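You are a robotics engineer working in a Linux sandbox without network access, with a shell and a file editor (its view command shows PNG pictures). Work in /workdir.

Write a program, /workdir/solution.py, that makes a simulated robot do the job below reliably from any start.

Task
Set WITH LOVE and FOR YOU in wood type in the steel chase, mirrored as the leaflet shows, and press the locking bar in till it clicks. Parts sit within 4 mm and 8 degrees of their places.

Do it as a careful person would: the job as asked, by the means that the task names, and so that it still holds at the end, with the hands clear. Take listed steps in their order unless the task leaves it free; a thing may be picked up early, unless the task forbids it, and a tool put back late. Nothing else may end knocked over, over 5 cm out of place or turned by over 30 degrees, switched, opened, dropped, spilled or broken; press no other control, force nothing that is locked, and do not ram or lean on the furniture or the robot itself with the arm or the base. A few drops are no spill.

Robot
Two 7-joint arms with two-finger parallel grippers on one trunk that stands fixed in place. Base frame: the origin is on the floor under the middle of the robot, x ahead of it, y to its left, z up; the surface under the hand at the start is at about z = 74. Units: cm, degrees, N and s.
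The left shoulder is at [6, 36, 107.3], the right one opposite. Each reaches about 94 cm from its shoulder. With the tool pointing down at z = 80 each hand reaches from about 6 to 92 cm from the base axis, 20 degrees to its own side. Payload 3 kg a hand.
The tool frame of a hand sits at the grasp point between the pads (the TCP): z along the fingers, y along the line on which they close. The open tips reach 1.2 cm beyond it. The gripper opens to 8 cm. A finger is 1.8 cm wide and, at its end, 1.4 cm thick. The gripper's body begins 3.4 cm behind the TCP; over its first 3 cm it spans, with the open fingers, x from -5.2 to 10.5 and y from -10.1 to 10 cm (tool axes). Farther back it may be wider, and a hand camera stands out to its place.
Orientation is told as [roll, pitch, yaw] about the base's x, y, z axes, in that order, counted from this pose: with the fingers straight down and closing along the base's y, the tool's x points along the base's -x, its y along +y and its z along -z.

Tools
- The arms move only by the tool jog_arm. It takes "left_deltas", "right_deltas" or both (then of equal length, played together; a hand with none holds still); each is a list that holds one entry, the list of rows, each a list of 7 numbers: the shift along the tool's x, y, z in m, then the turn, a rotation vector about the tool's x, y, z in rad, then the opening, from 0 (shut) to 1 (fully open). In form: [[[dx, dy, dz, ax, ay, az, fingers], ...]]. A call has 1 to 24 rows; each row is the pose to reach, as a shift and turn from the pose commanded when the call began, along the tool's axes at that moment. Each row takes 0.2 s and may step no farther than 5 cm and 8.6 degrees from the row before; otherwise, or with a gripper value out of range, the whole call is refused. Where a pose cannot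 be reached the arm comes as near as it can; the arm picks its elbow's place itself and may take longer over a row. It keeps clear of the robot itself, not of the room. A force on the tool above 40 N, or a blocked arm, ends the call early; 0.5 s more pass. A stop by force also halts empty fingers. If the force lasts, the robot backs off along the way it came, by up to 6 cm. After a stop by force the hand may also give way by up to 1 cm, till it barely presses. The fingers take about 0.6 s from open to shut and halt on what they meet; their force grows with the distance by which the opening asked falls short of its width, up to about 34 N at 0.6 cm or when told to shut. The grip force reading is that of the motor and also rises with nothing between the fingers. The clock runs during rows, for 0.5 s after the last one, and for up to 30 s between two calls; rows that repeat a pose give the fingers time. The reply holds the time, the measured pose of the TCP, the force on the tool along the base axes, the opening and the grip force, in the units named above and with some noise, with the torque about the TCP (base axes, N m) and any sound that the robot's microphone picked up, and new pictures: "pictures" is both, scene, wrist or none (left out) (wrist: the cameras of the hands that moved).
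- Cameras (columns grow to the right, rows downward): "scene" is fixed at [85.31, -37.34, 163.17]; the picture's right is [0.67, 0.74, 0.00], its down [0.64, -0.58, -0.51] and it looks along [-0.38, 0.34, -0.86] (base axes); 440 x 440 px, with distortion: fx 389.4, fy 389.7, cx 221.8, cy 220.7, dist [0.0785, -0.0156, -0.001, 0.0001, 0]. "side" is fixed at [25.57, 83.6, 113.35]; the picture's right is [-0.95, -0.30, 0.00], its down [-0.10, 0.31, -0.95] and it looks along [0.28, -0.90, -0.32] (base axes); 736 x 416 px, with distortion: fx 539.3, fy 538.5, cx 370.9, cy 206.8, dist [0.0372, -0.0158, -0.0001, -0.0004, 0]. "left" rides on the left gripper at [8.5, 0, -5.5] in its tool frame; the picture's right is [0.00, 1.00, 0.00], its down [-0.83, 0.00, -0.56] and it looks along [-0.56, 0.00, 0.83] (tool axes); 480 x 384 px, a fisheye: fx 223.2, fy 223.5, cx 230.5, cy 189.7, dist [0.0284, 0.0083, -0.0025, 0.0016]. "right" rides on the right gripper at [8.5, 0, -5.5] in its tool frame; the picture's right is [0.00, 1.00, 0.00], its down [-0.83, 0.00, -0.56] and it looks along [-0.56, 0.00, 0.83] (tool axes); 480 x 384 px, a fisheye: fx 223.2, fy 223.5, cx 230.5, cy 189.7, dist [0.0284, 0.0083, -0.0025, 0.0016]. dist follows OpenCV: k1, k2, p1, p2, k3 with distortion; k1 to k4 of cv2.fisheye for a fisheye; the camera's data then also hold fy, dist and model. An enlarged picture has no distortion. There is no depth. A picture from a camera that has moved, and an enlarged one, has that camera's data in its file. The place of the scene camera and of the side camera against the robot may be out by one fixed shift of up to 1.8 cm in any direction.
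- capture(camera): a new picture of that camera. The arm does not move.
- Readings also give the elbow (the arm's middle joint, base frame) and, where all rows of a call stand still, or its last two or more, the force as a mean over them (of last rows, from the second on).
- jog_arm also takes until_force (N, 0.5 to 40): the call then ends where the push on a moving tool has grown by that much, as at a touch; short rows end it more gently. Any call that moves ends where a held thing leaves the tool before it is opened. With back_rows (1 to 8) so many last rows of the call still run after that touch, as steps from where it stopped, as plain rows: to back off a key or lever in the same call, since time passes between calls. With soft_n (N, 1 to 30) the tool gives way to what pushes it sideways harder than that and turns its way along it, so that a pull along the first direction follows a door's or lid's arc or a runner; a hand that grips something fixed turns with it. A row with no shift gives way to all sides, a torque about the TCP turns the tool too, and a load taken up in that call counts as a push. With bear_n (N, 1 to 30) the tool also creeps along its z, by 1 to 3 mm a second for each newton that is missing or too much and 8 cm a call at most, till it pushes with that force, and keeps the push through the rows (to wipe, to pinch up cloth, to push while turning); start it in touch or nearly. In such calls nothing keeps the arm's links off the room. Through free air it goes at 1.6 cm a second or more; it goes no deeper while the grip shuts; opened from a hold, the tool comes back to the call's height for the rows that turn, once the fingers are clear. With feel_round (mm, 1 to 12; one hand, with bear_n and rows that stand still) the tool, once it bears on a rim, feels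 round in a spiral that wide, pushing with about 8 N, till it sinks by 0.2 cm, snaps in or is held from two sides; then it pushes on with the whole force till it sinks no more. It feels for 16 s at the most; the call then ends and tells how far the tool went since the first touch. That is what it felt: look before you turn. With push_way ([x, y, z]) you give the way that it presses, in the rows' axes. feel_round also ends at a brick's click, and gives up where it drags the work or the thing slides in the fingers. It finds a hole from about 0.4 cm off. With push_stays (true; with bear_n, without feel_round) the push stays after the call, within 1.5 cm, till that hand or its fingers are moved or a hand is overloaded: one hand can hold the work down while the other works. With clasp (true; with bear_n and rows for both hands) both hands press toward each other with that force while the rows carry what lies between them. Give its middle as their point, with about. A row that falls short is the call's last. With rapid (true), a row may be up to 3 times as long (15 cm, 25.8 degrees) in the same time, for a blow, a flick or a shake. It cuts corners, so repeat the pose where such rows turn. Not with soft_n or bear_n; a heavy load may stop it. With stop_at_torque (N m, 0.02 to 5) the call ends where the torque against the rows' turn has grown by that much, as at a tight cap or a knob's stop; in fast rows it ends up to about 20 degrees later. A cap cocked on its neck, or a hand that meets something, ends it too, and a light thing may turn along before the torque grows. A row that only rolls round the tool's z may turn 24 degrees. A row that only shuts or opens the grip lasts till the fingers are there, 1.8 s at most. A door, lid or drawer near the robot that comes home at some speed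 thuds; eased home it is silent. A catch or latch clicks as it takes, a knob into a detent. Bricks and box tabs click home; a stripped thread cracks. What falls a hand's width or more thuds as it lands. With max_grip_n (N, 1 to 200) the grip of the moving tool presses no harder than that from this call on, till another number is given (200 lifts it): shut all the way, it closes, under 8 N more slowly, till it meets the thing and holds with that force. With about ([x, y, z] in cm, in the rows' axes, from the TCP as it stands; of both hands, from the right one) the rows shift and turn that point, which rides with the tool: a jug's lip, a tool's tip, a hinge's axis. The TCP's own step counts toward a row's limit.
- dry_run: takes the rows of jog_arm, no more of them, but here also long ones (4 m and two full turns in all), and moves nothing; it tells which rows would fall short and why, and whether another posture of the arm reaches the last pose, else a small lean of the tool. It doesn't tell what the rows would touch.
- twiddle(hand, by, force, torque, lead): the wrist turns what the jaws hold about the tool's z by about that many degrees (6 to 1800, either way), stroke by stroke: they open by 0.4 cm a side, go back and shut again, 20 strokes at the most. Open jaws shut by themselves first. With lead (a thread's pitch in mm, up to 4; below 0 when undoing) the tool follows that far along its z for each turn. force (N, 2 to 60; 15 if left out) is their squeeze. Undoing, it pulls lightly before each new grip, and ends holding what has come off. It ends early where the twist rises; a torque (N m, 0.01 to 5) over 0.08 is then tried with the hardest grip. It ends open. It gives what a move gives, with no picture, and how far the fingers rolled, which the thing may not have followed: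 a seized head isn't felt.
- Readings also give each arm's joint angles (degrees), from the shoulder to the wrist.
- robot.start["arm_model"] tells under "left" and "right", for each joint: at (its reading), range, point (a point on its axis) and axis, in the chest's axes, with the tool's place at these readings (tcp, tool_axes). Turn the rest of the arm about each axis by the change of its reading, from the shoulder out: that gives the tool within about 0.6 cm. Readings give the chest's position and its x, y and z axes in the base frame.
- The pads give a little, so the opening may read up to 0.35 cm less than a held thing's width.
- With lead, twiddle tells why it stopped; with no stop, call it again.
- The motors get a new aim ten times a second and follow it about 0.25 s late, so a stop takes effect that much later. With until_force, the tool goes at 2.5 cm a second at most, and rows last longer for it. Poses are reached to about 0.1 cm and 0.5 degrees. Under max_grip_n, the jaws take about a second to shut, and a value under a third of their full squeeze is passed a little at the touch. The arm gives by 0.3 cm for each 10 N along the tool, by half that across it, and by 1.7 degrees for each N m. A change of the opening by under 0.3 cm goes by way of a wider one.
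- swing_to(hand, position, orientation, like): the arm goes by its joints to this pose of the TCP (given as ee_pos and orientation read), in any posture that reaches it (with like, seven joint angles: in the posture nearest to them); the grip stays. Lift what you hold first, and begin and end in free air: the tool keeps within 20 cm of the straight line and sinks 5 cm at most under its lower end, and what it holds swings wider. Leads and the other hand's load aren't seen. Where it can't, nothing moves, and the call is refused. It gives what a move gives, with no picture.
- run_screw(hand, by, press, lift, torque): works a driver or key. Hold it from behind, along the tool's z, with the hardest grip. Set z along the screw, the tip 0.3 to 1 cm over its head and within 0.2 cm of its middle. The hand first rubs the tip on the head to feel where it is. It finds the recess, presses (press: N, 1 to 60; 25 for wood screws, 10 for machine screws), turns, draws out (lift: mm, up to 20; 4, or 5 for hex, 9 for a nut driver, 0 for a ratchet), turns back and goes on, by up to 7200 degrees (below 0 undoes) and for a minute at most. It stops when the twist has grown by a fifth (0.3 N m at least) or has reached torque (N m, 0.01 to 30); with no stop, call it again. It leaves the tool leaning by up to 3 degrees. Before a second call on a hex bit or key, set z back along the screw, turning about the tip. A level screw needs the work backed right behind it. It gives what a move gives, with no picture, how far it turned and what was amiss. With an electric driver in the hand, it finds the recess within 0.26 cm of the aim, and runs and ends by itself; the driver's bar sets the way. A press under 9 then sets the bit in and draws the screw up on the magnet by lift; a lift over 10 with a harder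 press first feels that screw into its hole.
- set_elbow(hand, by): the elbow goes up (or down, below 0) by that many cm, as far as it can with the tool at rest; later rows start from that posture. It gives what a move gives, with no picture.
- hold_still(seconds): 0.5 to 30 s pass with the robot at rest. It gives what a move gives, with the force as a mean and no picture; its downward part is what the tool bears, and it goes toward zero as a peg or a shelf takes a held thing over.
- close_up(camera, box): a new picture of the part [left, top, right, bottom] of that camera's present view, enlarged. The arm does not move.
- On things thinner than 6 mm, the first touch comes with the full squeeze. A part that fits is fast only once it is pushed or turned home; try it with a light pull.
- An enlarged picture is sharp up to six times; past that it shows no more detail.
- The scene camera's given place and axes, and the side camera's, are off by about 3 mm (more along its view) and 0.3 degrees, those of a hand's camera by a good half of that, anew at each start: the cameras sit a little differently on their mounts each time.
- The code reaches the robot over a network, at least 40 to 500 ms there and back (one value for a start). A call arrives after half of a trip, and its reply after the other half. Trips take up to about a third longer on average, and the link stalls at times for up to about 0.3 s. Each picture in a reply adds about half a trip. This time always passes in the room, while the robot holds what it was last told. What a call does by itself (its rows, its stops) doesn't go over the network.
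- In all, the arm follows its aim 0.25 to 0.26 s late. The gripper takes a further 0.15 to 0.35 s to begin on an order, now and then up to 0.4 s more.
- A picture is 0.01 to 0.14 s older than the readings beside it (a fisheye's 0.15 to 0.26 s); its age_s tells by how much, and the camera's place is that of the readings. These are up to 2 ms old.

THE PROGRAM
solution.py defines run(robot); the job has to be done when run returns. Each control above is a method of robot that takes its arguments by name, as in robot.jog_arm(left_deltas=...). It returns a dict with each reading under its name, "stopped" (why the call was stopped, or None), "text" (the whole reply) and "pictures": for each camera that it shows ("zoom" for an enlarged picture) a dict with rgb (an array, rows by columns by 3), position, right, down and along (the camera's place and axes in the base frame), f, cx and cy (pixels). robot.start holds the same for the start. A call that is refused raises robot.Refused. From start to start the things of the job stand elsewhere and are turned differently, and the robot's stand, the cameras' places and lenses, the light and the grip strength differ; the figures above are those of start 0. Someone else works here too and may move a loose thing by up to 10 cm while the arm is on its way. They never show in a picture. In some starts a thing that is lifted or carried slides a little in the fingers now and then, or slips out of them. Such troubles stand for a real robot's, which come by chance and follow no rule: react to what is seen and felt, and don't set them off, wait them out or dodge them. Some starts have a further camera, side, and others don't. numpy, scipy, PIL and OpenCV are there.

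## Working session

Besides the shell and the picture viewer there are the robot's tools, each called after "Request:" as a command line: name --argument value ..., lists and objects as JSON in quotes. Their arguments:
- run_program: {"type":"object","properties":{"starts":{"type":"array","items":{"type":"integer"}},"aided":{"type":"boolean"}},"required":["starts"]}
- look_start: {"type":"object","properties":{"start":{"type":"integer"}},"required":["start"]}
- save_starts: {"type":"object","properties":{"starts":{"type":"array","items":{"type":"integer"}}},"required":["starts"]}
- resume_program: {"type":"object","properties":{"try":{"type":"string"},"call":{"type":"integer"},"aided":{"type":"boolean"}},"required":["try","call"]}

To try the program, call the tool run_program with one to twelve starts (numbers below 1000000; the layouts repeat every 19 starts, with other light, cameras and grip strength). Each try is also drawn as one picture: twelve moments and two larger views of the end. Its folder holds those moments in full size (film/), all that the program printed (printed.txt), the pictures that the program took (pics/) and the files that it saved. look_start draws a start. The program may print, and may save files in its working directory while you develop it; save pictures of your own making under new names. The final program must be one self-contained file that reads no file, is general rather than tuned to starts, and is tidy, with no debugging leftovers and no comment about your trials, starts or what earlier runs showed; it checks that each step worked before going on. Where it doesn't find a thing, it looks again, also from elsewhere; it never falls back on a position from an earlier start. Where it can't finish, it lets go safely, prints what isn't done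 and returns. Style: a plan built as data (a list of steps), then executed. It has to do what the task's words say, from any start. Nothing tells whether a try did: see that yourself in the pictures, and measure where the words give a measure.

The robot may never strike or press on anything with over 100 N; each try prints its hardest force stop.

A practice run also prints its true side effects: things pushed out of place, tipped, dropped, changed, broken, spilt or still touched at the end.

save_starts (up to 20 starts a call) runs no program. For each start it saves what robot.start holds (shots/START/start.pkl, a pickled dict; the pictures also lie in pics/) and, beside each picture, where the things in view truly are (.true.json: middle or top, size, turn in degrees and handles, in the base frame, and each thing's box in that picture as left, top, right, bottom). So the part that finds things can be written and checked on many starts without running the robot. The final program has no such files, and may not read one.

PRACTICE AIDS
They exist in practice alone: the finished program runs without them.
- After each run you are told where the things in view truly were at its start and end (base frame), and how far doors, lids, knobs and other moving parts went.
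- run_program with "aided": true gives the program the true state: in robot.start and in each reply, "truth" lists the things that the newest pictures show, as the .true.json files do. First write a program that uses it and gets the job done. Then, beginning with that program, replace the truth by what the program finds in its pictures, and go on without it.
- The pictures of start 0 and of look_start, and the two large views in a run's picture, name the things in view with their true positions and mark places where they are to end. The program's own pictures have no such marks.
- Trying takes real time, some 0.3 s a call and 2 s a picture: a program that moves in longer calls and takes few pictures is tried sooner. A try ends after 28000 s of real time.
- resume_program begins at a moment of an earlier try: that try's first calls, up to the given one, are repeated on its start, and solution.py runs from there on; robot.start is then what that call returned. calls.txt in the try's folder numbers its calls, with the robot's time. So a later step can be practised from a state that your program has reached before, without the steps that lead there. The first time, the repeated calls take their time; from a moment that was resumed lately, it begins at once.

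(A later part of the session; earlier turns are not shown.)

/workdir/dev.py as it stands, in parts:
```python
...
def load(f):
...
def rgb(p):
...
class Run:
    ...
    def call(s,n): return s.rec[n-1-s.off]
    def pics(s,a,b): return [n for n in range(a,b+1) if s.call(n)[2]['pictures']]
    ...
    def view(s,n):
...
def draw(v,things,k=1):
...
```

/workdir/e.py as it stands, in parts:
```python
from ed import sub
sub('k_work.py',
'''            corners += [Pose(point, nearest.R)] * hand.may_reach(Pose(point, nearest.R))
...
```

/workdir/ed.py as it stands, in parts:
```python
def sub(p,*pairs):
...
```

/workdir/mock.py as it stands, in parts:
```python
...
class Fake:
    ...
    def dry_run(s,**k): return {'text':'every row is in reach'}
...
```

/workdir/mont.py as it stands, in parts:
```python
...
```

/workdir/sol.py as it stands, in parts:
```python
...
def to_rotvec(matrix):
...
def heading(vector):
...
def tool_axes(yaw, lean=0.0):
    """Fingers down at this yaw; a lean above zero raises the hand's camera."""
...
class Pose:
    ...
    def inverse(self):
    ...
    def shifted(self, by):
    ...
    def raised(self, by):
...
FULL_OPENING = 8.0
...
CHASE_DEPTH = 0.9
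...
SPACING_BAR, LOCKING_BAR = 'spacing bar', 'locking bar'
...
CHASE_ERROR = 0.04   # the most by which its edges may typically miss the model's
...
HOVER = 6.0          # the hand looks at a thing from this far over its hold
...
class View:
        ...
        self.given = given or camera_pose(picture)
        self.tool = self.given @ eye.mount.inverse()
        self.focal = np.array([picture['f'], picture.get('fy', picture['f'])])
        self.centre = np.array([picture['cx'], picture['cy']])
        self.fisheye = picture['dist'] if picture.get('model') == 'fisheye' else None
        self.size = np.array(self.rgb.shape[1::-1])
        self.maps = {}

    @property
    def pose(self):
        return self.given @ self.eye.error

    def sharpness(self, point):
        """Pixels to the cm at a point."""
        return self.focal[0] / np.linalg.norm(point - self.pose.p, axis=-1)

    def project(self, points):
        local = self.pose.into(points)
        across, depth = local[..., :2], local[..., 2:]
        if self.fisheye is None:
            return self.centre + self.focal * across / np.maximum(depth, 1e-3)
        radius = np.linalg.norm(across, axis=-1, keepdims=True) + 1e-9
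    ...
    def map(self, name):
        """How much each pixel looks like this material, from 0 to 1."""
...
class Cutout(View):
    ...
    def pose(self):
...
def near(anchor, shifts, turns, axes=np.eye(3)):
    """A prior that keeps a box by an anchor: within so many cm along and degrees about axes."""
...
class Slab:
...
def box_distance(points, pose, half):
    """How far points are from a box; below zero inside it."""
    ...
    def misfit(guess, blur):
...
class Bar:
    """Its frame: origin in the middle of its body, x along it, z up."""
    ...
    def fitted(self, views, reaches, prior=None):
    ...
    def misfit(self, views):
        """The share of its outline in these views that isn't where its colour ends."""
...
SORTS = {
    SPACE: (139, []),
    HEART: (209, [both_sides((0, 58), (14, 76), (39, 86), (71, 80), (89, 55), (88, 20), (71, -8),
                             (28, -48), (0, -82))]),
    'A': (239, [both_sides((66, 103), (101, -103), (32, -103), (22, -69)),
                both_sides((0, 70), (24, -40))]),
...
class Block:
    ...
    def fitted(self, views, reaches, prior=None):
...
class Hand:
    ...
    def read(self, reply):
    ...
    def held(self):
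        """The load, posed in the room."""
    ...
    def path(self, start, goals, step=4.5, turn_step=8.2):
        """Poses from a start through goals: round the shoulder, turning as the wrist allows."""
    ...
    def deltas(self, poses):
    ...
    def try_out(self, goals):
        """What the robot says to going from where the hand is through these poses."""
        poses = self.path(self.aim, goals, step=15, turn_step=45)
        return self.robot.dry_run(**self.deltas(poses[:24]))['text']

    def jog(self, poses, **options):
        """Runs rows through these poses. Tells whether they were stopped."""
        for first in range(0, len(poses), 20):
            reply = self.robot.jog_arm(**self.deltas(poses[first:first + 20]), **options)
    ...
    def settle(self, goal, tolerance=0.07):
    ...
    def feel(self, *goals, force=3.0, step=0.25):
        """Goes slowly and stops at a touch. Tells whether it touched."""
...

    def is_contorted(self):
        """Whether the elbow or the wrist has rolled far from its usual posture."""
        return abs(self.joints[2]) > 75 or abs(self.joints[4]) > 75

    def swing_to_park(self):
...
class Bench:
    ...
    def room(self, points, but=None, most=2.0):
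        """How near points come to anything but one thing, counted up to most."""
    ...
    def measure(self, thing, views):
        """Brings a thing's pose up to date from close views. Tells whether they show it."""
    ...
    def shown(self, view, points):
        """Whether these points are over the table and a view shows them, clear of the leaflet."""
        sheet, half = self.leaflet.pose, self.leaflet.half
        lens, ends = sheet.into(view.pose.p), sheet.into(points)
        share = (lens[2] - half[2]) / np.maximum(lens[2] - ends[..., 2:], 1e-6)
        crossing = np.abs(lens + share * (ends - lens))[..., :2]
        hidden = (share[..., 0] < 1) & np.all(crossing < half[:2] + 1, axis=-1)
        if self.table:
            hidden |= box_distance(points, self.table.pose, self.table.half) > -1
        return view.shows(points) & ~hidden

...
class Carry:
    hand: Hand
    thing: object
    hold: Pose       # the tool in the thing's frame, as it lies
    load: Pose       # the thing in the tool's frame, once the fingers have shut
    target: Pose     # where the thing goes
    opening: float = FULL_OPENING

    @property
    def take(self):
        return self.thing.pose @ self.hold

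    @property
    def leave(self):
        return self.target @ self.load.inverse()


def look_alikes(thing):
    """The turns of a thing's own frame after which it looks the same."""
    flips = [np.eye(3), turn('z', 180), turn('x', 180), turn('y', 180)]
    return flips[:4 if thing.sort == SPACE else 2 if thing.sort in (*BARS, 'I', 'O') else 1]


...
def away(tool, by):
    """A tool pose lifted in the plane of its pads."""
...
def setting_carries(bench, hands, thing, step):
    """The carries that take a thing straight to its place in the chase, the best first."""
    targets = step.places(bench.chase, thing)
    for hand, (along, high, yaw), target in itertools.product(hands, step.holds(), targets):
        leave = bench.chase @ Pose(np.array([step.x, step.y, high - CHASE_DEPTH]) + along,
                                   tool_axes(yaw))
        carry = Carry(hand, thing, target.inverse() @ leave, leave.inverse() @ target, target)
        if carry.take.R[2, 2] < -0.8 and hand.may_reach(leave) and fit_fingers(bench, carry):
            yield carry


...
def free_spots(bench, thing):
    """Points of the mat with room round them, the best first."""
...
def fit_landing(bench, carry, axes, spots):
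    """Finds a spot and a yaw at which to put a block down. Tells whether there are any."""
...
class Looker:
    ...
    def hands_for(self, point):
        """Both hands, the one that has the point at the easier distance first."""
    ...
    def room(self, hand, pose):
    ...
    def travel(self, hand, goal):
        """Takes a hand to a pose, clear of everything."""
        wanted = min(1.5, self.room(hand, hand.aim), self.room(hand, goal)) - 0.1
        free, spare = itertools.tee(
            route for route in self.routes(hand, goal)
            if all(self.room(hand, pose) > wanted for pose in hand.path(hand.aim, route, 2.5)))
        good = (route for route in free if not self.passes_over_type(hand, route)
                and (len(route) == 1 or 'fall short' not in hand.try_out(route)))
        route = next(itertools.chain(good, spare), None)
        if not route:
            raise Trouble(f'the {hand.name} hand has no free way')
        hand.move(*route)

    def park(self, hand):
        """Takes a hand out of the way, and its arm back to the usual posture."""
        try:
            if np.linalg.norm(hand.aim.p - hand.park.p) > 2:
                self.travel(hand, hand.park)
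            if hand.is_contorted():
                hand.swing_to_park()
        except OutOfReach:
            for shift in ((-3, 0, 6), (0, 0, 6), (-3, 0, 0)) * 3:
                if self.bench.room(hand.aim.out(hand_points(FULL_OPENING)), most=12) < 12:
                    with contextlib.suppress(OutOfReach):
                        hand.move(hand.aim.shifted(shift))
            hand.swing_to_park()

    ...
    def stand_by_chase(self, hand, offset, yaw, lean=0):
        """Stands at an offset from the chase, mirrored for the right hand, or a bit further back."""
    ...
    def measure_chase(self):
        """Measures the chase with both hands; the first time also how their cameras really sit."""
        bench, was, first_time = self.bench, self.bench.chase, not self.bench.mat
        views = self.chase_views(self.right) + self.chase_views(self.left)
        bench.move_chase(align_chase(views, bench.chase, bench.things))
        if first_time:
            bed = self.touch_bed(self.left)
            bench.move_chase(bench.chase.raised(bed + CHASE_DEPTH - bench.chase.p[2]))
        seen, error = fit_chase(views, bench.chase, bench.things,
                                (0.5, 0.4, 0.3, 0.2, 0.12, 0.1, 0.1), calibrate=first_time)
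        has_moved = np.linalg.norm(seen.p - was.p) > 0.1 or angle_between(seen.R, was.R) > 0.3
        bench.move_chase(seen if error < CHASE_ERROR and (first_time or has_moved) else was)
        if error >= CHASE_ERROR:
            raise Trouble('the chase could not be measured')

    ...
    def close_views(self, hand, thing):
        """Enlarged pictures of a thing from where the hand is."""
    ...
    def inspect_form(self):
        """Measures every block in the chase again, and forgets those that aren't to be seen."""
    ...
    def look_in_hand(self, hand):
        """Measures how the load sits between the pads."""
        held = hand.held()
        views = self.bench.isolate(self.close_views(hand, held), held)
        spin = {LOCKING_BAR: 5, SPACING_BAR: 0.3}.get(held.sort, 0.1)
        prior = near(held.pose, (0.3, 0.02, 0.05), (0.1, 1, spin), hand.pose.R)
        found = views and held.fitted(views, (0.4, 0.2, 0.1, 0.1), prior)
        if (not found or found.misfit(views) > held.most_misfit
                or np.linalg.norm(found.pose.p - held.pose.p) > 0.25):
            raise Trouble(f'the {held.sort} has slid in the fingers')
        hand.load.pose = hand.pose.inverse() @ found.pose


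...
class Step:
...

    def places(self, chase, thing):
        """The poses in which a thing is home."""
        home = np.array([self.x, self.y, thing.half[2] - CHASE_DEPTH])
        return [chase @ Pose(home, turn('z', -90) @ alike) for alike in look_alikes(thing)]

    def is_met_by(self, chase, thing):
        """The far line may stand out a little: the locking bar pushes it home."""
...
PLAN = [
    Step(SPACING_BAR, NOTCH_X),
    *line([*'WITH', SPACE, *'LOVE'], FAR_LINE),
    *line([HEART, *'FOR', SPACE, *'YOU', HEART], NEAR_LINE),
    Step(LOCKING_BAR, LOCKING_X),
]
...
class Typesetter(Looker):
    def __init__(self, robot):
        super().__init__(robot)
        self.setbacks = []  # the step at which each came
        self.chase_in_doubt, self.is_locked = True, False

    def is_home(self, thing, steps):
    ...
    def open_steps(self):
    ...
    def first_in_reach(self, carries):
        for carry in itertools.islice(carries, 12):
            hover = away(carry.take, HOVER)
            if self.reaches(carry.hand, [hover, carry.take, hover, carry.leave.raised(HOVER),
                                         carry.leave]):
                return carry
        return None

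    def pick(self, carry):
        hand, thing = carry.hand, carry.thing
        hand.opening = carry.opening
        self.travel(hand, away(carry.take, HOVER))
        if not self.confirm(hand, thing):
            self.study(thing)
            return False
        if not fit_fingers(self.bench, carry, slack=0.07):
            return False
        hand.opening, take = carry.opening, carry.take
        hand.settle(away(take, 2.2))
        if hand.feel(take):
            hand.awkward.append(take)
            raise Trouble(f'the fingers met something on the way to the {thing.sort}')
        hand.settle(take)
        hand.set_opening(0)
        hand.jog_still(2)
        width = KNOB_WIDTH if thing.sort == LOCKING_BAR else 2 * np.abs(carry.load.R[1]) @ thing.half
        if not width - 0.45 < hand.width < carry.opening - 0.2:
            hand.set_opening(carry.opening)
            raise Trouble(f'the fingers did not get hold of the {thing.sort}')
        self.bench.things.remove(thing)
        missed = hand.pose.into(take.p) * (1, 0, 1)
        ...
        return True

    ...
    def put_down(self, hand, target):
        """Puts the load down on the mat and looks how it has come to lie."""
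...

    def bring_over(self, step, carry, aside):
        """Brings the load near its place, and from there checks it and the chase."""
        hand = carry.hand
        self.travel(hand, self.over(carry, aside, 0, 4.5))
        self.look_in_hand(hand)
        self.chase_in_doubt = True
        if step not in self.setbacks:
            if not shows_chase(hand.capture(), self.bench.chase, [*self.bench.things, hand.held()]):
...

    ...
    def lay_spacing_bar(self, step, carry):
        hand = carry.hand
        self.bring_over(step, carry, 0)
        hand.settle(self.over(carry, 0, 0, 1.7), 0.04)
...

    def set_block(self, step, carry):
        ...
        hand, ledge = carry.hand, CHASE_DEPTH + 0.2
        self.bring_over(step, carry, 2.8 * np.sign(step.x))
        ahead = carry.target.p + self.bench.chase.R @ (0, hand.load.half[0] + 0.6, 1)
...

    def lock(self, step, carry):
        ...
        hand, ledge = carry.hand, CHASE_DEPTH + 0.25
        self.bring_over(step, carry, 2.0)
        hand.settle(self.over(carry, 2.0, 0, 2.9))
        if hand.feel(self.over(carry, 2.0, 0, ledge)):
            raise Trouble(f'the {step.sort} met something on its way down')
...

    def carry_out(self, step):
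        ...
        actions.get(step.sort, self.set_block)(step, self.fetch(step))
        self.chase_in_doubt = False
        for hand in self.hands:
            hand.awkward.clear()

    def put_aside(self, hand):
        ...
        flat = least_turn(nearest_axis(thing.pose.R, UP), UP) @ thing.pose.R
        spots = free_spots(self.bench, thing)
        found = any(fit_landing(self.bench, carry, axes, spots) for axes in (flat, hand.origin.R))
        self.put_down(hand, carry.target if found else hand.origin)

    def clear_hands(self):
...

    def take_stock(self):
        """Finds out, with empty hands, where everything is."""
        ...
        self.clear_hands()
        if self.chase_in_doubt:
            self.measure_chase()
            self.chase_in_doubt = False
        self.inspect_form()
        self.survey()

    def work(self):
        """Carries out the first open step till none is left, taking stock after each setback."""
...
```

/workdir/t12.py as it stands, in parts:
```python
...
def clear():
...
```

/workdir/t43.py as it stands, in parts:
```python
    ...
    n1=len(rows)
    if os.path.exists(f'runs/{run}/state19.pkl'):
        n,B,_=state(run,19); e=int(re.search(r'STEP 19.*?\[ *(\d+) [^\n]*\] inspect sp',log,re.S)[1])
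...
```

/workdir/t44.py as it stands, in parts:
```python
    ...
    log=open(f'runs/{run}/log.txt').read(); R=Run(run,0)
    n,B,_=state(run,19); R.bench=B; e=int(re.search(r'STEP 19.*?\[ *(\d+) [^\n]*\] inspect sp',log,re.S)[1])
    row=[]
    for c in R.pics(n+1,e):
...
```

```bash
cd /workdir && ./lq 016_start27 1400 1800 140 | head -75
```

```text
1404 in hand: moved [ 0.0 -0.0 0.0] [ 0. -0.0 -0. ] w 2.4 mf 0.0 0.0910970706490523
1411 jog 3.0} [50.2 -8.6 77.7] [-0.1 0.3 90.1] F [-0.9 -0.1 1.1] w 2.4 STOP9
1412 wiggle from 0.0 at [-0.0 0.4 0.0]
1418 !! the space is not where it was
1418 > measure_chase
1452 chase [53.3 -9.5 76.1] -0.00470410501407982 [(array([-0.2, -0.0, -0.0]), array([-0.1, -0.1, -0.0])), (array([ 0.1, 0.2, -0.0]), array([ 0. ,
1473 inspect sp 0.0,0.0 0; W 0.0,0.0 0; I 0.0,0.0 -0; T 0.0,-0.0 -0; H 0.5,0.0 -0; sp 0.6,0.2 1; L 0.5,0.0 1; O 0.0,0.0 -0; V 0.0,0.0 0; E 0.0,0.
1473 > survey
1495 > study E@[ 50.3 -10.0 76.1] tilt90 yaw-31 rivE(1),F(1),F(1),L(1),L(1),F(0)
1509 = [] mf 0.1
1509 F@[ 50.4 -15.7 76.2] yaw-89
1509 O@[ 50.3 -13.6 76.2] yaw-90
1509 R@[ 50.3 -11.5 76.2] yaw-89
1509 slab@[49.8 -9.5 76.6] [1.5 1.5 1.4] x[1. 0. 0.]
1509 ==== STEP 14 space [-3.0 -0.1]
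1509 > survey
1536 !! no space was found
1557 inspect sp 0.0,0.0 0; W -0.0,-0.0 -0; I 0.0,-0.0 -0; T 0.0,0.0 0; H -0.0,-0.0 -0; sp -0.0,-0.2 -0; L 0.0,-0.0 -0; O 0.0,0.0 0; V 0.0,-0.0 0;
1557 > survey
1578 > study slab@[49.8 -9.2 76.6] [1.5 1.5 1.4] x[1. 0. 0.]
1592 = [space@[50.5 -9.8 76.4] tilt13 yaw-94 rivspace(-0),E(0),E(0),F(0),F(0),L(0),L(0),heart(0)] mf 0.1
1592 space@[50.5 -9.8 76.4] tilt13 yaw-94 rivspace(-0),E(0),E(0),F(0),F(0),L(0),L(0),heart(0)
1592 ==== STEP 14 space [-3.0 -0.1]
1593 > pick right space@[50.5 -9.8 76.4] tilt13 yaw-94 rivspace(-0),E(0),E(0),F(0),F(0),L(0),L(0),heart(0) take [50.2 -9.5 78.0] yaw84 lean-6.2 r
1595 = True space@[50.3 -9.8 76.4] tilt13 yaw-95 rivspace(-0),E(0),E(0),F(0),F(0),L(0),L(0),heart(0) mf 0.0
1603 jog {} [49.9 -9.5 78.4] [-11.9 -6. 85.1] F [ 0.5 0.2 -0.4] w 0.0 STOP1
1604 !! the fingers did not get hold of the space
1632 inspect sp 0.0,0.0 0; W 0.7,-0.1 -2; I 0.7,-0.1 -2; T 0.9,-0.1 -2; H 0.8,-0.1 -2; sp 0.9,0.1 -2; L 1.0,-0.1 -3; O 1.3,-0.1 4; V 1.3,-0.1 -4;
1632 > survey
1654 ==== STEP 10 heart [-3.0 -8.2]
1658 > pick right heart@[ 51.2 -17.7 76.2] yaw-93 take [ 51.2 -17.7 78. ] yaw50 open4.9 leave [ 45.9 -25.4 77.7 ] yaw80
1660 = True heart@[ 51.1 -17.7 76.2] yaw-92 mf 0.0
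1670 > put_down right [ 45.9 -25.4 75.9] yaw-100
1673 jog 2.5} [ 45.9 -25.2 78.2] [-0.2 0.1 80. ] F [-0.1 0.4 -0.3] w 3.0 STOP10
1678 > study heart@[ 45.8 -25.3 76.4] yaw-100
1690 = [heart@[ 46. -25.2 75.9] yaw-66] mf 0.0
1695 > pick left O@[ 51.4 -13.6 76.2] yaw-90 take [ 50.9 -12.7 78.1] yaw-60 lean-30.0 open3.9 leave [ 38.9 -24.5 77.8] yaw-120 lean-30.0
1697 !! the O is not where it was
1718 inspect sp 0.0,0.0 0; W 0.3,0.0 -1; I 0.3,0.0 -1; T 0.4,0.0 -1; H 0.5,0.1 -1; sp 0.4,-0.3 -2; L 0.4,0.0 -1; O 0.5,0.0 -7; V 0.6,0.0 -1; E 0.
1718 > survey
1739 heart@[ 46. -25.2 75.9] yaw-66
1739 ==== STEP 5 space [1.3 0.2]
1743 > pick left L@[56.8 -7.8 76.2] yaw-92 take [56.8 -7.8 77.6] yaw-92 open3.5 leave [53.3 7.5 77.3] yaw-100
1745 = True L@[56.8 -7.8 76.2] yaw-93 mf 0.0
1753 > put_down left [53.3 7.5 75.9] yaw-100
1756 jog 2.5} [53.4 7.2 77.6] [ -0.2 -0.2 -100. ] F [ 0.3 -0.3 0.3] w 2.4 STOP11
1761 > study L@[53.4 7.2 76.3] yaw-100
1773 = [L@[53.4 7.2 75.9] yaw-99] mf 0.0
1778 > pick left O@[56.7 -5.7 76.2] yaw87 take [56.7 -5.7 77.6] yaw-92 open3.5 leave [44.3 6.0 77.3] yaw20
1780 = True O@[56.7 -5.6 76.2] yaw86 mf 0.0
1784 jog 3.0} [56.8 -5.7 77.6] [ 0. 0.4 -93.5] F [ 0.6 1.9 -0.8] w 3.5 STOP9
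1784 !! the fingers met something on the way to the O
```

```bash
cd /workdir && ./lq 016_start20 995 1200 200 | head -50
```

```text
1003 inspect sp 0.0,0.0 0; W 0.0,0.0 0; I -0.0,0.0 -0; T -0.0,0.0 0; H -0.0,-0.0 -1; sp -0.0,0.0 0; L -0.0,-0.0 -0; O 0.2,-0.0 -1; V 0.5,0.0 0; E -0.0,0.0 0; he 0.0,0.0 -0; F 0.0,0.0 0; O -0.0,-0.0 -0; R -
1005 > pick right locking bar@[32.4 -9.5 75.5] yaw88 take [32.2 -9.5 77.6] yaw-181 open3.2 leave [52. -9.5 77.9] yaw-0
1010 = True locking bar@[32.5 -9.5 75.5] yaw88 mf 0.0
1024 in hand: moved [0. 0. 0.] [0. 0. 0.] w 1.5 mf 0.6 0.63448275862069
1024 !! the locking bar has slid in the fingers
1024 > put_down right [36.3 -9.0 75.5] yaw-89
1028 jog 2.5} [36.6 -9.0 78.1] [ 0. -0.1 0.1] F [ 0.6 -0.4 1. ] w 1.5 STOP11
1057 inspect sp 0.0,0.0 0; W -0.0,-0.0 -0; I -0.0,-0.0 0; T 0.0,-0.0 -0; H -0.0,-0.0 -0; sp -0.0,-0.0 -0; L -0.0,-0.0 -0; O 0.0,0.0 -0; V 0.0,-0.0 -0; E 0.0,0.0 -0; he -0.0,-0.0 -0; F -0.0,-0.0 -0; O -0.0,
1057 > survey
1077 Y@[45.2 -7.9 76.2] yaw-90
1077 O@[45.2 -5.8 76.2] yaw90
1077 U@[45.3 -3.6 76.2] yaw-90
1077 heart@[45.3 -1.2 76.2] yaw-89
1077 locking bar@[36.4 -9.0 75.9] yaw-89
1077 ==== STEP 19 locking bar [3.4 0. ]
1103 inspect sp 0.0,0.0 0; W -0.0,-0.0 0; I -0.0,0.0 -0; T -0.0,0.0 -0; H 0.0,-0.0 0; sp -0.0,-0.0 0; L 0.0,0.0 0; O 0.0,0.0 0; V 0.0,0.0 0; E 0.0,0.0 0; he -0.0,-0.0 0; F -0.0,-0.0 0; O -0.0,-0.0 0; R 0.0
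1103 !! a block has come out of its place
1127 inspect sp 0.0,0.0 0; W 0.0,-0.0 0; I 0.0,0.0 0; T -0.0,0.0 -0; H 0.0,0.0 0; sp 0.0,-0.0 -0; L 0.0,-0.0 -0; O -0.0,0.0 -0; V -0.0,0.0 0; E -0.0,0.0 -0; he -0.0,0.0 -0; F -0.0,0.0 -0; O -0.0,0.0 -0; R 
1127 > survey
1147 ==== STEP 19 locking bar [3.4 0. ]
1173 inspect sp 0.0,0.0 0; W 0.0,0.0 -0; I 0.0,0.0 -0; T 0.0,0.0 0; H -0.0,0.0 -0; sp -0.0,0.0 0; L -0.0,-0.0 0; O -0.0,-0.0 0; V 0.0,-0.0 -0; E -0.0,-0.0 0; he 0.0,0.0 0; F 0.0,0.0 -0; O 0.0,0.0 1; R -0.0
1174 > pick right locking bar@[36.4 -9.0 75.9] yaw-89 take [36.6 -9.0 78.1] yaw0 open3.2 leave [52. -9.5 77.9] yaw-0
1178 = True locking bar@[36.2 -8.8 75.9 ] yaw-87 mf 0.2
1192 in hand: moved [0. 0. 0.] [0. 0. 0.] w 1.5 mf 0.6 0.63448275862069
1192 !! the locking bar has slid in the fingers
1192 > put_down right [36.3 -9.0 75.5] yaw-90
1196 jog 2.5} [36.6 -9.0 78.0] [ 0.1 -0.1 -0.3] F [ 0.4 0.4 -0.8] w 1.5 STOP10
```

```bash
cd /workdir && export OMP_NUM_THREADS=1 && grep -h 'in hand' runs/01[2-6]*/log.txt | grep 'w 1\.[45]' | awk '{print $(NF-1), substr($NF,1,4)}' | tr '\n' ';'; echo; cat > t46.py <<'E'
from dev import *
from sol import *
R=Run('016_start20',19)
ims=[]
for c in R.pics(1018,1024)+R.pics(1360,1460)[-12:]:
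    v=R.view(c); print(c,R.call(c)[0],v.rgb.shape)
for c in R.pics(1018,1024):
    v=R.view(c); a=cv2.resize(v.rgb[:,:,::-1],(420,420)); m=cv2.resize((v.map('green')*255).astype(np.uint8),(420,420))
    ims.append(np.vstack([a,cv2.cvtColor(m,cv2.COLOR_GRAY2BGR)]))
cv2.imwrite('w/a.png',np.hstack(ims))
E
python3 t46.py; ./lq 016_start20 1340 1500 120 | grep -v inspect | head -40
```

```text
0.0 0.0;0.0 0.0;0.0 0.0;0.0 0.0;0.0 0.0;0.07 0.07;0.21 0.20;0.0 0.0;0.6 0.60;0.05 0.05;0.0 0.0;0.0 0.0;0.12 0.12;0.11 0.10;0.07 0.06;0.0 0.0;0.0 0.0;0.0 0.0;0.0 0.0;0.0 0.0;0.0 0.0;0.0 0.0;0.0 0.0;0.0 0.0;0.0 0.0;0.0 0.0;0.0 0.0;0.0 0.0;0.0 0.0;0.0 0.0;0.0 0.0;0.09 0.08;0.0 0.0;0.6 0.60;0.6 0.60;0.6 0.60;0.12 0.12;0.0 0.0;0.21 0.20;0.0 0.0;0.05 0.05;0.0 0.0;0.0 0.0;0.0 0.0;
1022 close_up (480, 480, 3)
1023 close_up (480, 480, 3)
1024 close_up (480, 480, 3)
1429 close_up (480, 480, 3)
1430 close_up (480, 480, 3)
1431 close_up (480, 480, 3)
1432 close_up (480, 480, 3)
1433 close_up (480, 480, 3)
1434 close_up (480, 480, 3)
1441 close_up (480, 480, 3)
1442 close_up (480, 480, 3)
1443 close_up (480, 480, 3)
1456 close_up (480, 480, 3)
1457 close_up (480, 480, 3)
1458 close_up (480, 480, 3)
1342 > pick right locking bar@[36.4 -9.0 75.9] yaw-90 take [36.6 -9.0 78.0] yaw-0 open3.2 leave [52. -9.5 77.9] yaw-0
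1346 = True locking bar@[36.4 -8.8 75.8] yaw-90 mf 0.2
1359 in hand: moved [0. 0. 0.] [0. 0. 0.] w 1.5 mf 0.6 0.63448275862069
1359 !! the locking bar has slid in the fingers
1359 > put_down right [36.3 -9.0 75.5] yaw-90
1385 > survey
1408 locking bar@[37.3 -6.4 75.5] yaw89
1408 ==== STEP 19 locking bar [3.4 0. ]
1438 > pick right locking bar@[37.3 -6.4 75.5] yaw89 take [37.0 -6.4 77.6] yaw-180 open3.2 leave [52. -9.5 77.9] yaw-0
1443 = True locking bar@[37.3 -6.4 75.5] yaw89 mf 0.0
1458 in hand: moved [-0.0 -0.0 0.0] [0.0 0.3 0.2] w 1.5 mf 0.1 0.1068965517241381
1465 SOUND ['heard: snap']
1465 jog 3.0} [52.0 -9.5 77.9] [ 0.1 0. -0.1] F [-0.3 0.4 -2.6] w 1.5 STOP13
1466 wiggle from -0.0 at [ 0.0 0.0 -0. ]
1496 cpu 62.20145807000006
```

View /workdir/w/a.png

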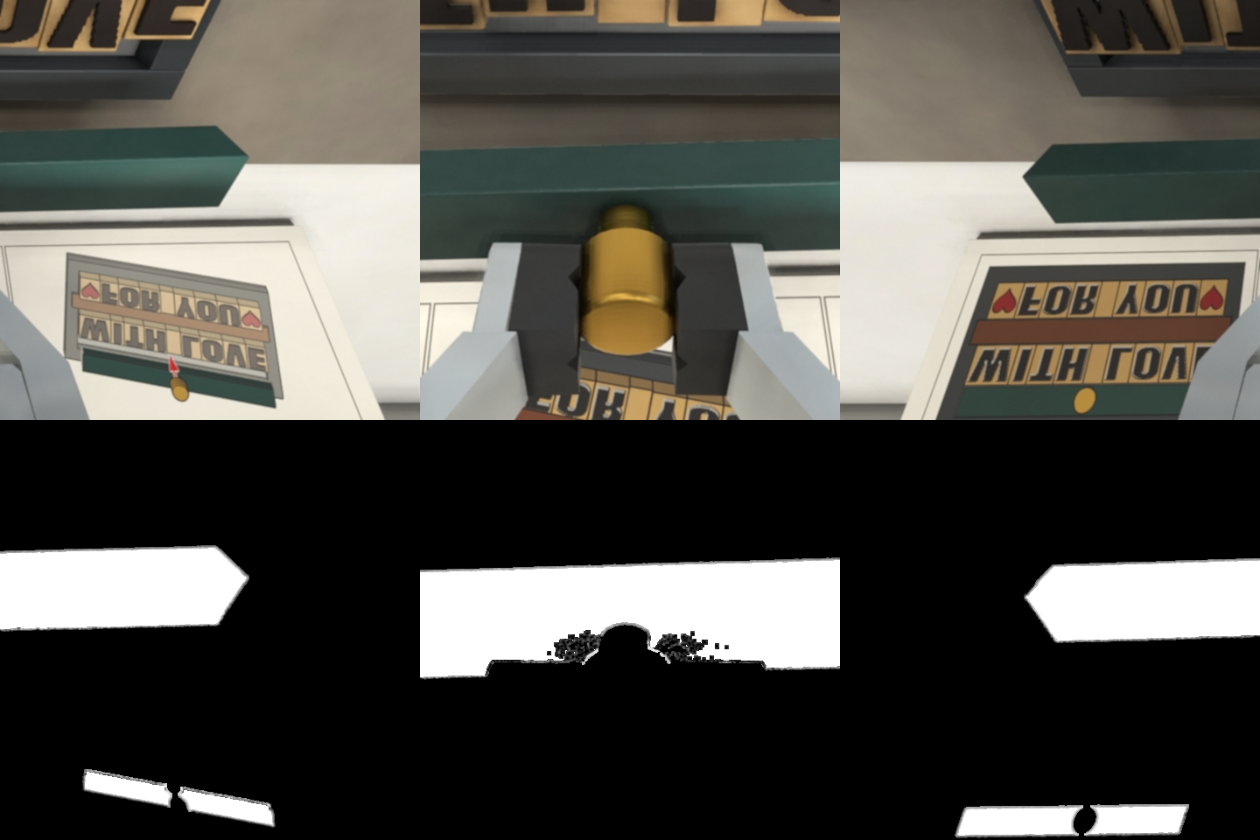

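```bash
cd /workdir && export OMP_NUM_THREADS=1 && cat > t46.py <<'E'
from dev import *
from sol import *
np.set_printoptions(precision=2, suppress=True, linewidth=220)
R=Run('016_start20',19); B=R.bench
step=PLAN[-1]; rows=[]
for a,b in ((1018,1024),(1186,1192),(1353,1359),(1452,1458)):
    vs=[R.view(c) for c in R.pics(a,b)]
    tool=vs[0].tool
    bar=Bar(LOCKING_BAR,Pose(np.zeros(3)))
    target=step.places(B.chase,bar)[0]
    leave=B.chase@Pose(np.array([step.x+0.25,0,2.75-CHASE_DEPTH]),tool_axes(0))
    bar.pose=tool@(leave.inverse()@target)
    f=bar.fitted(vs,(0.8,0.6,0.4,0.2,0.1,0.1))
    print(a,bar.misfit(vs),f.misfit(vs),tool.R.T@(f.pose.p-bar.pose.p),np.degrees(tool.R.T@to_rotvec(f.pose.R@bar.pose.R.T)))
    rows.append(np.hstack([cv2.resize(draw(v,[bar]),(400,400)) for v in vs]))
cv2.imwrite('w/a.png',np.vstack([rows[0],rows[-1]]))
E
python3 t46.py; python3 - <<'E'
import sys; sys.path.insert(0,'/workdir')
import os; os.chdir('/workdir')
from dev import *
R=Run('016_start20',19)
for n in range(1011,1025):
    name,kw,rep=R.call(n)
    if name=='jog_arm': print(n,rep['right_ee_pos'],rep['right_orientation'],rep['right_gripper_width'],rep['right_gripper_force'],rep['right_wrist_force'])
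E
```

```text
1018 0.8448275862068966 0.049180327868852514 [-0.17 -0.05  0.5 ] [ 0.1   6.82 -2.23]
1186 0.603448275862069 0.03389830508474578 [-0.31 -0.2   0.44] [-1.11  5.9  -0.87]
1353 0.6379310344827587 0.03389830508474578 [-0.25 -0.11  0.45] [-0.32  6.45 -0.56]
1452 0.06896551724137934 0.051724137931034475 [-0.03  0.07  0.04] [0.75 5.91 0.67]
1011 [32.36, -9.61, 79.88] [0.0, 0.0, 178.8] 3.18 0.1 [0.6, -0.3, -0.4]
1012 [32.34, -9.62, 79.78] [0.0, 0.0, 178.8] 3.18 0.1 [0.9, -0.7, 0.6]
1013 [32.31, -9.52, 79.85] [0.0, 0.0, 179.3] 3.18 0.1 [0.3, 0.4, 0.6]
1014 [32.31, -9.54, 77.64] [0.0, 0.0, 178.8] 3.18 0.0 [0.4, -0.9, 0.6]
1015 [32.32, -9.55, 77.66] [0.0, 0.0, 178.8] 3.18 0.0 [0.1, 0.3, -0.8]
1016 [32.32, -9.55, 77.65] [0.0, 0.0, 178.8] 1.53 22.2 [0.0, 0.0, -0.3]
1017 [32.32, -9.55, 77.65] [0.1, 0.0, 178.8] 1.53 21.9 [0.7, -0.5, 1.0]
1018 [32.33, -9.56, 83.6] [0.1, 0.0, 178.8] 1.53 22.3 [0.0, -0.2, -1.0]
1020 [53.12, -22.78, 83.71] [-0.1, 0.0, 24.7] 1.53 21.7 [0.0, -0.3, 0.0]
1021 [53.83, -9.4, 82.46] [0.1, -0.1, 0.2] 1.51 22.2 [0.3, 0.6, -1.7]
```

View /workdir/w/a.png

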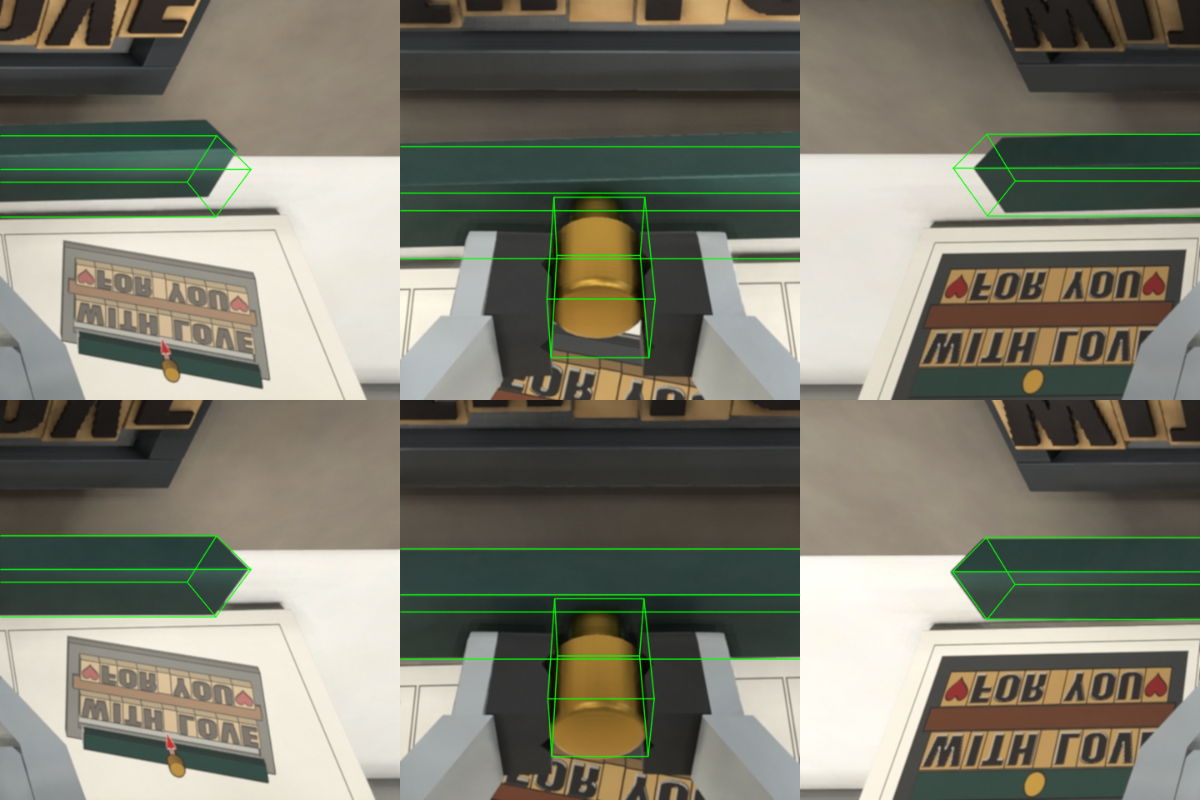

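```bash
cd /workdir && ./lq 016_start10 770 860 170 | grep -v inspect | head -20; echo; ./lq 016_start27 545 640 170 | grep -v inspect | head -20; echo; ./lq 016_start21 400 480 170 | grep -v inspect | head; echo;  ./lq 016_start23 935 1030 170 | head -20;  ./lq 016_start10 1040 1130 250 | head -20
```

```text
770 wiggle from -0.0 at [-0.0 0.2 -0.0]
776 = True O@[50.2 -3.4 76.2] yaw-90 mf 0.0
776 ==== STEP 13 R [-3.0 -1.9]
785 > pick left R@[32.6 28.2 75.0] tilt90 yaw136 rivR(1),O(1) take [32.6 28.2 75.8] yaw-43 open2.9 leave [38.3 28.1 76.7] yaw60
787 = True R@[32.7 28.1 75.0] tilt90 yaw78 rivR(1),O(1) mf 0.0
789 jog 3.0} [32.8 28.3 76.1] [ 0. -0.1 -43.1] F [ 0.6 -0.2 0.9] w 2.9 STOP9
789 !! the fingers met something on the way to the R
811 > survey
832 F@[50.2 -5.7 76.2] yaw-89
832 O@[50.3 -3.5 76.2] yaw-89
832 ==== STEP 13 R [-3.0 -1.9]
842 > pick left R@[32.7 28.1 75.0] tilt90 yaw78 rivR(1),O(1) take [32.7 28.1 76.4] yaw46 open3.7 leave [38.3 28.1 77.3] yaw-160
844 = True R@[32.6 28.3 75.0] tilt90 yaw-164 rivR(1),O(1) mf 0.0
854 > put_down left [38.3 28.1 75.9] yaw-70 lean-90.0
858 jog 2.5} [38.4 28.0 77.2] [ -0.1 0. -160.1] F [0.1 1.5 0.7] w 2.2 STOP12

556 = [heart@[ 31.5 -15.6 75.0] yaw-33] mf 0.0
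559 > pick left O@[54.1 24.2 75.1 ] tilt90 yaw-51 rivR(1),U(1),U(1) take [53.9 24.7 76.0] yaw-66 lean-30.0 open3.1 leave [55.7 18.0 76.8] yaw0 lean50.0
561 = True O@[54.1 24.3 75.1 ] tilt90 yaw108 rivR(1),U(1),U(1) mf 0.0
564 jog 3.0} [53.6 24.7 76.3] [ -0.3 -30.3 -66.2] F [0.4 0.9 0.2] w 3.0 STOP9
564 !! the fingers met something on the way to the O
571 > survey
592 V@[ 45.7 -23.6 75.9] yaw14
592 Y@[45.6 14.4 75.9] yaw89
592 O@[43.4 7.2 75.9] yaw166
592 A@[ 52.9 -25.1 75.9] yaw-88
592 L@[ 43.4 -35.8 75.9] yaw-21
592 E@[65.3 -0.1 75.0] yaw-81
592 F@[ 47.3 -36.5 75.9] yaw171
592 S@[ 52.9 -30.9 75.9] yaw-85
592 O@[49.5 25.6 75.0] yaw-176
592 U@[60.6 24.9 75.0] yaw145
592 heart@[45.1 28.1 75.0] yaw20
592 heart@[ 31.5 -15.6 75.0] yaw-33
592 ==== STEP 4 H [ 1.3 -1.5]
592 > survey

404 jog 3.0} [54.7 -0.1 77.7] [ 0.2 0.5 90.1] F [ 0. 0. -0.7] w 2.4 STOP10
405 wiggle from -0.0 at [ 0.0 0.2 -0. ]
411 = True O@[54.6 -0.4 76.2] yaw-89 mf 0.0
411 ==== STEP 8 V [1.3 6.2]
415 > pick right V@[ 31.6 -23.7 75.0] yaw-21 take [ 31.5 -23.6 76.6] yaw-201 open4.1 leave [54.6 1.7 77.8] yaw-269
418 = True V@[ 31.6 -23.6 75.0] yaw-22 mf 0.0
419 !! the right arm does not reach where it was sent
433 > survey
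455 spacing bar@[52.3 -4.5 75.8] yaw90
455 W@[ 54.6 -12.2 76.2] yaw-89

935 in hand: moved [0.0 0. 0.0] [ 0. -0.0 0. ] w 2.4 mf 0.0 0.05408970976253295
942 jog 3.0} [55.3 -3.9 78.8] [ -0.1 -0.1 -90. ] F [-0.6 1. 0.5] w 2.4 STOP3
943 wiggle from 1.0 at [0.1 0.1 1.0]
950 = True space@[55.1 -4.1 76.2] yaw93 mf 0.1
950 !! the space does not sit in its place
950 > measure_chase
985 chase [58.3 -4.3 76.1] 0.155969463571341 [(array([-0.0, -0.1, -0.3]), array([-0.1, -0.0, -0.1])), (array([ 0.0, 0.1, -0. ]), array([ 0.0, -0.2, -0.0]))]
1007 inspect sp 0.0,0.0 0; W 0.1,-0.0 0; I 0.1,-0.0 -0; T 0.1,-0.0 -0; H 0.6,-0.0 -0; sp 0.0,0.0 -0; L 0.0,-0.0 0; O 0.0,-0.0 -2; V 0.0,0.0 0; E 0.0,0.0 0; he -0.0,-0.0 0; F 0
1007 > survey
1027 F@[ 55.1 -10.5 76.2] yaw-90
1027 O@[55.1 -8.5 76.2] yaw-89
1027 R@[55.3 -6.3 76.2] yaw-90
1027 space@[55.3 -4.4 76.2] yaw89
1027 ==== STEP 15 Y [-3.0 1.6]
1047 in hand: moved [-0.0 -0. 0. ] [-0. -0.0 -0. ] w 2.4 mf 0.0 0.0808680248007086
1052 jog 3.0} [50.2 1.1 77.8] [ -0.1 -0.1 -90.2] F [-0.1 -0.3 -0.1] w 2.4 STOP10
1053 wiggle from -0.0 at [-0.0 0.2 -0.0]
1059 = True space@[50.1 0.2 76.2] yaw-119 mf 0.0
1059 !! the space does not sit in its place
1059 > measure_chase
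1094 chase [53.3 0.5 76.1] -0.0951732531098283 [(array([-0.1, -0.0, -0.0]), array([-0.0, 0.1, -0.2])), (array([0.1, 0.0, 0.1 ]), array([-0.0, -0.0, 0.2]))]
1115 inspect sp 0.0,0.0 0; W 0.0,0.0 -0; I -0.0,-0.0 0; T -0.0,-0.0 -0; H 0.4,-0.0 -0; sp 0.2,0.1 -0; L 0.2,0.0 0; O 0.0,-0.0 0; V 0.0,-0.0 0; E 0.0,-0.0 0; he -0.0,0.0 0; F -0.0,0.0 -0; O -0.0,0.0 -1; R 0.0,-0.0 -0; sp 0.2,0.1 28 mf [0.0, 0.0, 0.0, 0.0, 
1115 > survey
```

```bash
cd /workdir && export OMP_NUM_THREADS=1 && cp -r src w/bak/src_016b && python3 - <<'E'
from ed import sub
# posture
sub('h_hand.py','''    def is_contorted(self):
        """Whether the elbow or the wrist has rolled far from its usual posture."""
        return abs(self.joints[2]) > 75 or abs(self.joints[4]) > 75
''','''    def is_contorted(self, degrees=75):
        """Whether the elbow or the wrist has rolled so far from its usual posture."""
        return not self.is_fresh and max(abs(self.joints[2]), abs(self.joints[4])) > degrees
''')
sub('h_hand.py','''        return self.robot.dry_run(**self.deltas(poses[:24]))['text']
''','''        return self.robot.dry_run(**self.deltas(poses[:24]))['text']

    def can_follow(self, goals):
        return 'fall short' not in self.try_out(goals)
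''')
sub('k_work.py','''            if hand.is_contorted():
                hand.swing_to_park()
''','''            if hand.is_contorted(32):
                hand.swing_to_park()
''',"""(len(route) == 1 or 'fall short' not in hand.try_out(route)))""","""(len(route) == 1 or hand.can_follow(route)))""")
# near edge
sub('i_bench.py','''        if self.table:
            hidden |= box_distance(points, self.table.pose, self.table.half) > -1
''','''        if self.table:  # with a margin at its sides, where other furniture may adjoin
            inward = points + self.chase.R[:, 0] * 1.5
            hidden |= box_distance(inward, self.table.pose, self.table.half) > -1
''')
# carries
sub('j_ways.py','''    opening: float = FULL_OPENING

    @property
    def take(self):''','''    opening: float = FULL_OPENING
    aside: object = 0.0  # how far beside the target it is first brought

    @property
    def take(self):''','''        return self.target @ self.load.inverse()

''','''        return self.target @ self.load.inverse()

    def stops(self):
        """The poses that the hand has to reach, in their order."""
        hover, over = away(self.take, HOVER), self.leave.raised(HOVER - 1.5)
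        return [hover, self.take, hover, over.shifted(self.aside), over, self.leave]

''','''        carry = Carry(hand, thing, target.inverse() @ leave, leave.inverse() @ target, target)
''','''        carry = Carry(hand, thing, target.inverse() @ leave, leave.inverse() @ target, target,
                      aside=bench.chase.R[:, 0] * step.aside)
''')
sub('l_set.py','''    def places(self, chase, thing):''','''    @property
    def aside(self):
        """How far beside its place the part is brought in, so as not to pass over the type."""
        return {SPACING_BAR: 0.0, LOCKING_BAR: 2.0}.get(self.sort, 2.8 * np.sign(self.x))

    def places(self, chase, thing):''',
'''        for carry in itertools.islice(carries, 12):
            hover = away(carry.take, HOVER)
            if self.reaches(carry.hand, [hover, carry.take, hover, carry.leave.raised(HOVER),
                                         carry.leave]):
                return carry
        return None
''','''        return next((carry for carry in itertools.islice(carries, 12)
                     if self.reaches(carry.hand, carry.stops())), None)
''',
'''        hand.opening, take = carry.opening, carry.take
        hand.settle(away(take, 2.2))
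''','''        hand.opening, take = carry.opening, carry.take
        if not hand.can_follow(carry.stops()):
            hand.awkward.append(take)
            return False
        hand.settle(away(take, 2.2))
''',
'''    def bring_over(self, step, carry, aside):
        """Brings the load near its place, and from there checks it and the chase."""
        hand = carry.hand
        self.travel(hand, self.over(carry, aside, 0, 4.5))
        self.look_in_hand(hand)
        self.chase_in_doubt = True
''','''    def bring_over(self, step, carry):
        """Brings the load near its place, and from there checks it and the chase."""
        hand = carry.hand
        self.travel(hand, self.over(carry, step.aside, 0, HOVER - 1.5))
        self.look_in_hand(hand)
''',
"self.bring_over(step, carry, 0)","self.bring_over(step, carry)",
"self.bring_over(step, carry, 2.8 * np.sign(step.x))","self.bring_over(step, carry)",
'''        self.bring_over(step, carry, 2.0)
        hand.settle(self.over(carry, 2.0, 0, 2.9))
        if hand.feel(self.over(carry, 2.0, 0, ledge)):''','''        self.bring_over(step, carry)
        hand.settle(self.over(carry, step.aside, 0, 2.9))
        if hand.feel(self.over(carry, step.aside, 0, ledge)):''',
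'''        self.chase_in_doubt = False
        for hand in self.hands:
            hand.awkward.clear()''','''        for hand in self.hands:
            hand.awkward.clear()''',
'''        self.chase_in_doubt, self.is_locked = True, False
''','''        self.is_locked = False
''',
'''        spots = free_spots(self.bench, thing)
        found = any(fit_landing(self.bench, carry, axes, spots) for axes in (flat, hand.origin.R))
        self.put_down(hand, carry.target if found else hand.origin)
''','''        for axes, spot in itertools.product((flat, hand.origin.R), free_spots(self.bench, thing)):
            if fit_landing(self.bench, carry, axes, [spot]) and hand.can_follow(carry.stops()[-2:]):
                return self.put_down(hand, carry.target)
        return self.put_down(hand, hand.origin)
''',
'''    def take_stock(self):''','''    def look_into_place(self, step):
        """Finds out whether the block of a step has fallen into its place."""
        bench, block = self.bench, Block(step.sort, None)
        hand, block.pose = self.hands_for(bench.chase.p)[0], step.places(bench.chase, block)[0]
        is_vacant = bench.room(block.pose.p[None]) > 0.3
        if is_vacant and self.stand_by_chase(hand, (3, step.y * hand.side, 9), 0):
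            is_seen = bench.measure(block, self.close_views(hand, block))
            if is_seen and step.is_met_by(bench.chase, block):
                bench.things.append(block)

    def take_stock(self):''',
'''        if self.chase_in_doubt:
            self.measure_chase()
            self.chase_in_doubt = False
        self.inspect_form()
''','''        self.measure_chase()
        self.inspect_form()
        for step in self.open_steps():
            if step in self.setbacks and step.sort in SORTS:
                self.look_into_place(step)
''')
sub('k_work.py','''        if error >= CHASE_ERROR:
            raise''','''        if error >= CHASE_ERROR and first_time:
            raise''',
'''        spin = {LOCKING_BAR: 5, SPACING_BAR: 0.3}.get(held.sort, 0.1)
        prior = near(held.pose, (0.3, 0.02, 0.05), (0.1, 1, spin), hand.pose.R)
        found = views and held.fitted(views, (0.4, 0.2, 0.1, 0.1), prior)
        if (not found or found.misfit(views) > held.most_misfit
                or np.linalg.norm(found.pose.p - held.pose.p) > 0.25):
''','''        play, reaches = 0.25, (0.4, 0.2, 0.1, 0.1)
        leeway = (0.3, 0.02, 0.05), (0.1, 1, 0.3 if held.sort == SPACING_BAR else 0.1)
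        if held.sort == LOCKING_BAR:  # its round knob may turn, and slide a good way, in the hold
            play, reaches, leeway = 0.7, (0.8, 0.6, *reaches), ((0.3, 0.05, 0.3), (0.5, 1, 5))
        found = views and held.fitted(views, reaches, near(held.pose, *leeway, hand.pose.R))
        if (not found or found.misfit(views) > held.most_misfit
                or np.linalg.norm(found.pose.p - held.pose.p) > play):
''')
E
python3 build.py && cat > t47.py <<'E'
"""replay: locking bar in hand"""
from dev import *
from sol import *
import re,os
np.set_printoptions(precision=2, suppress=True, linewidth=220)
for d in sorted(glob.glob('runs/01[3-9]*')):
    run=d[5:]
    if not os.path.exists(d+'/state19.pkl'): continue
    log=open(d+'/log.txt').read(); log=log[log.index('STEP 19'):]; R=Run(run,19); B=R.bench; step=PLAN[-1]
    for m in re.finditer(r'\[ *(\d+) [^\n]*in hand',log):
        b=int(m[1]); vs=[R.view(c) for c in R.pics(b-2,b)]; tool=vs[0].tool
        bar=Bar(LOCKING_BAR,Pose(np.zeros(3))); target=step.places(B.chase,bar)[0]
        leave=B.chase@Pose(np.array([step.x+0.25,0,2.75-CHASE_DEPTH]),tool_axes(round(heading(tool.R[:,1])-90,-1)))
        bar.pose=tool@(leave.inverse()@target)
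        out=[]
        for reaches,lee in (((0.4,0.2,0.1,0.1),((0.3,0.02,0.05),(0.1,1,5))),((0.8,0.6,0.4,0.2,0.1,0.1),((0.3, 0.05, 0.3), (0.5, 1, 5)))):
            f=bar.fitted(vs,reaches,near(bar.pose,*lee,tool.R))
            out+=[round(f.misfit(vs),2),tool.R.T@(f.pose.p-bar.pose.p),np.degrees(tool.R.T@to_rotvec(f.pose.R@bar.pose.R.T))]
        print(run,b,*out)
E
python3 t47.py
```

```text
014_start3 864 0.21 [-0.16 -0.01  0.07] [0.04 0.22 0.98] 0.07 [ 0.02 -0.05 -0.1 ] [1.1  0.41 2.04]
014_start6 1617 0.6 [0.35 0.   0.01] [-0.   -0.01  2.37] 0.05 [-0.    0.01  0.44] [-0.23  0.13  2.14]
014_start6 1712 0.07 [-0.08 -0.    0.07] [ 0.    0.22 -0.06] 0.05 [-0.1  0.   0.1] [-0.02  0.31 -0.08]
015_start28 1263 0.16 [-0.09  0.01 -0.01] [-0.04  0.28  0.14] 0.12 [-0.11  0.01  0.01] [-0.23  0.36  0.02]
015_start38 1445 0.12 [-0.09  0.01  0.05] [-0.03  0.23 -0.54] 0.07 [-0.13  0.02  0.09] [-0.32  0.29 -0.61]
016_start11 820 0.1 [0.04 0.01 0.04] [-0.03  0.27  0.18] 0.05 [0.02 0.01 0.07] [-0.23  0.3   0.14]
016_start20 1024 0.6 [ 0.22 -0.    0.01] [ 0.   -0.01 -2.21] 0.07 [-0.19 -0.01  0.49] [ 0.18  0.16 -2.09]
016_start20 1192 0.6 [0.04 0.   0.  ] [0.   0.02 0.25] 0.07 [-0.33  0.    0.44] [-0.01  0.32  0.2 ]
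016_start20 1359 0.6 [ 0.11 -0.    0.  ] [ 0.   -0.   -0.25] 0.05 [-0.27 -0.01  0.44] [ 0.21  0.31 -0.01]
016_start20 1458 0.09 [-0.03 -0.01  0.02] [0.04 0.32 0.16] 0.05 [-0.04 -0.01  0.03] [0.22 0.28 0.19]
016_start21 1046 0.19 [ 0.01 -0.    0.06] [0.02 0.24 0.02] 0.05 [-0.03 -0.02  0.12] [0.28 0.26 0.01]
016_start23 1226 0.05 [-0.23  0.    0.09] [-0.01  0.26  0.03] 0.05 [-0.28  0.01  0.15] [-0.23  0.26 -0.15]
```

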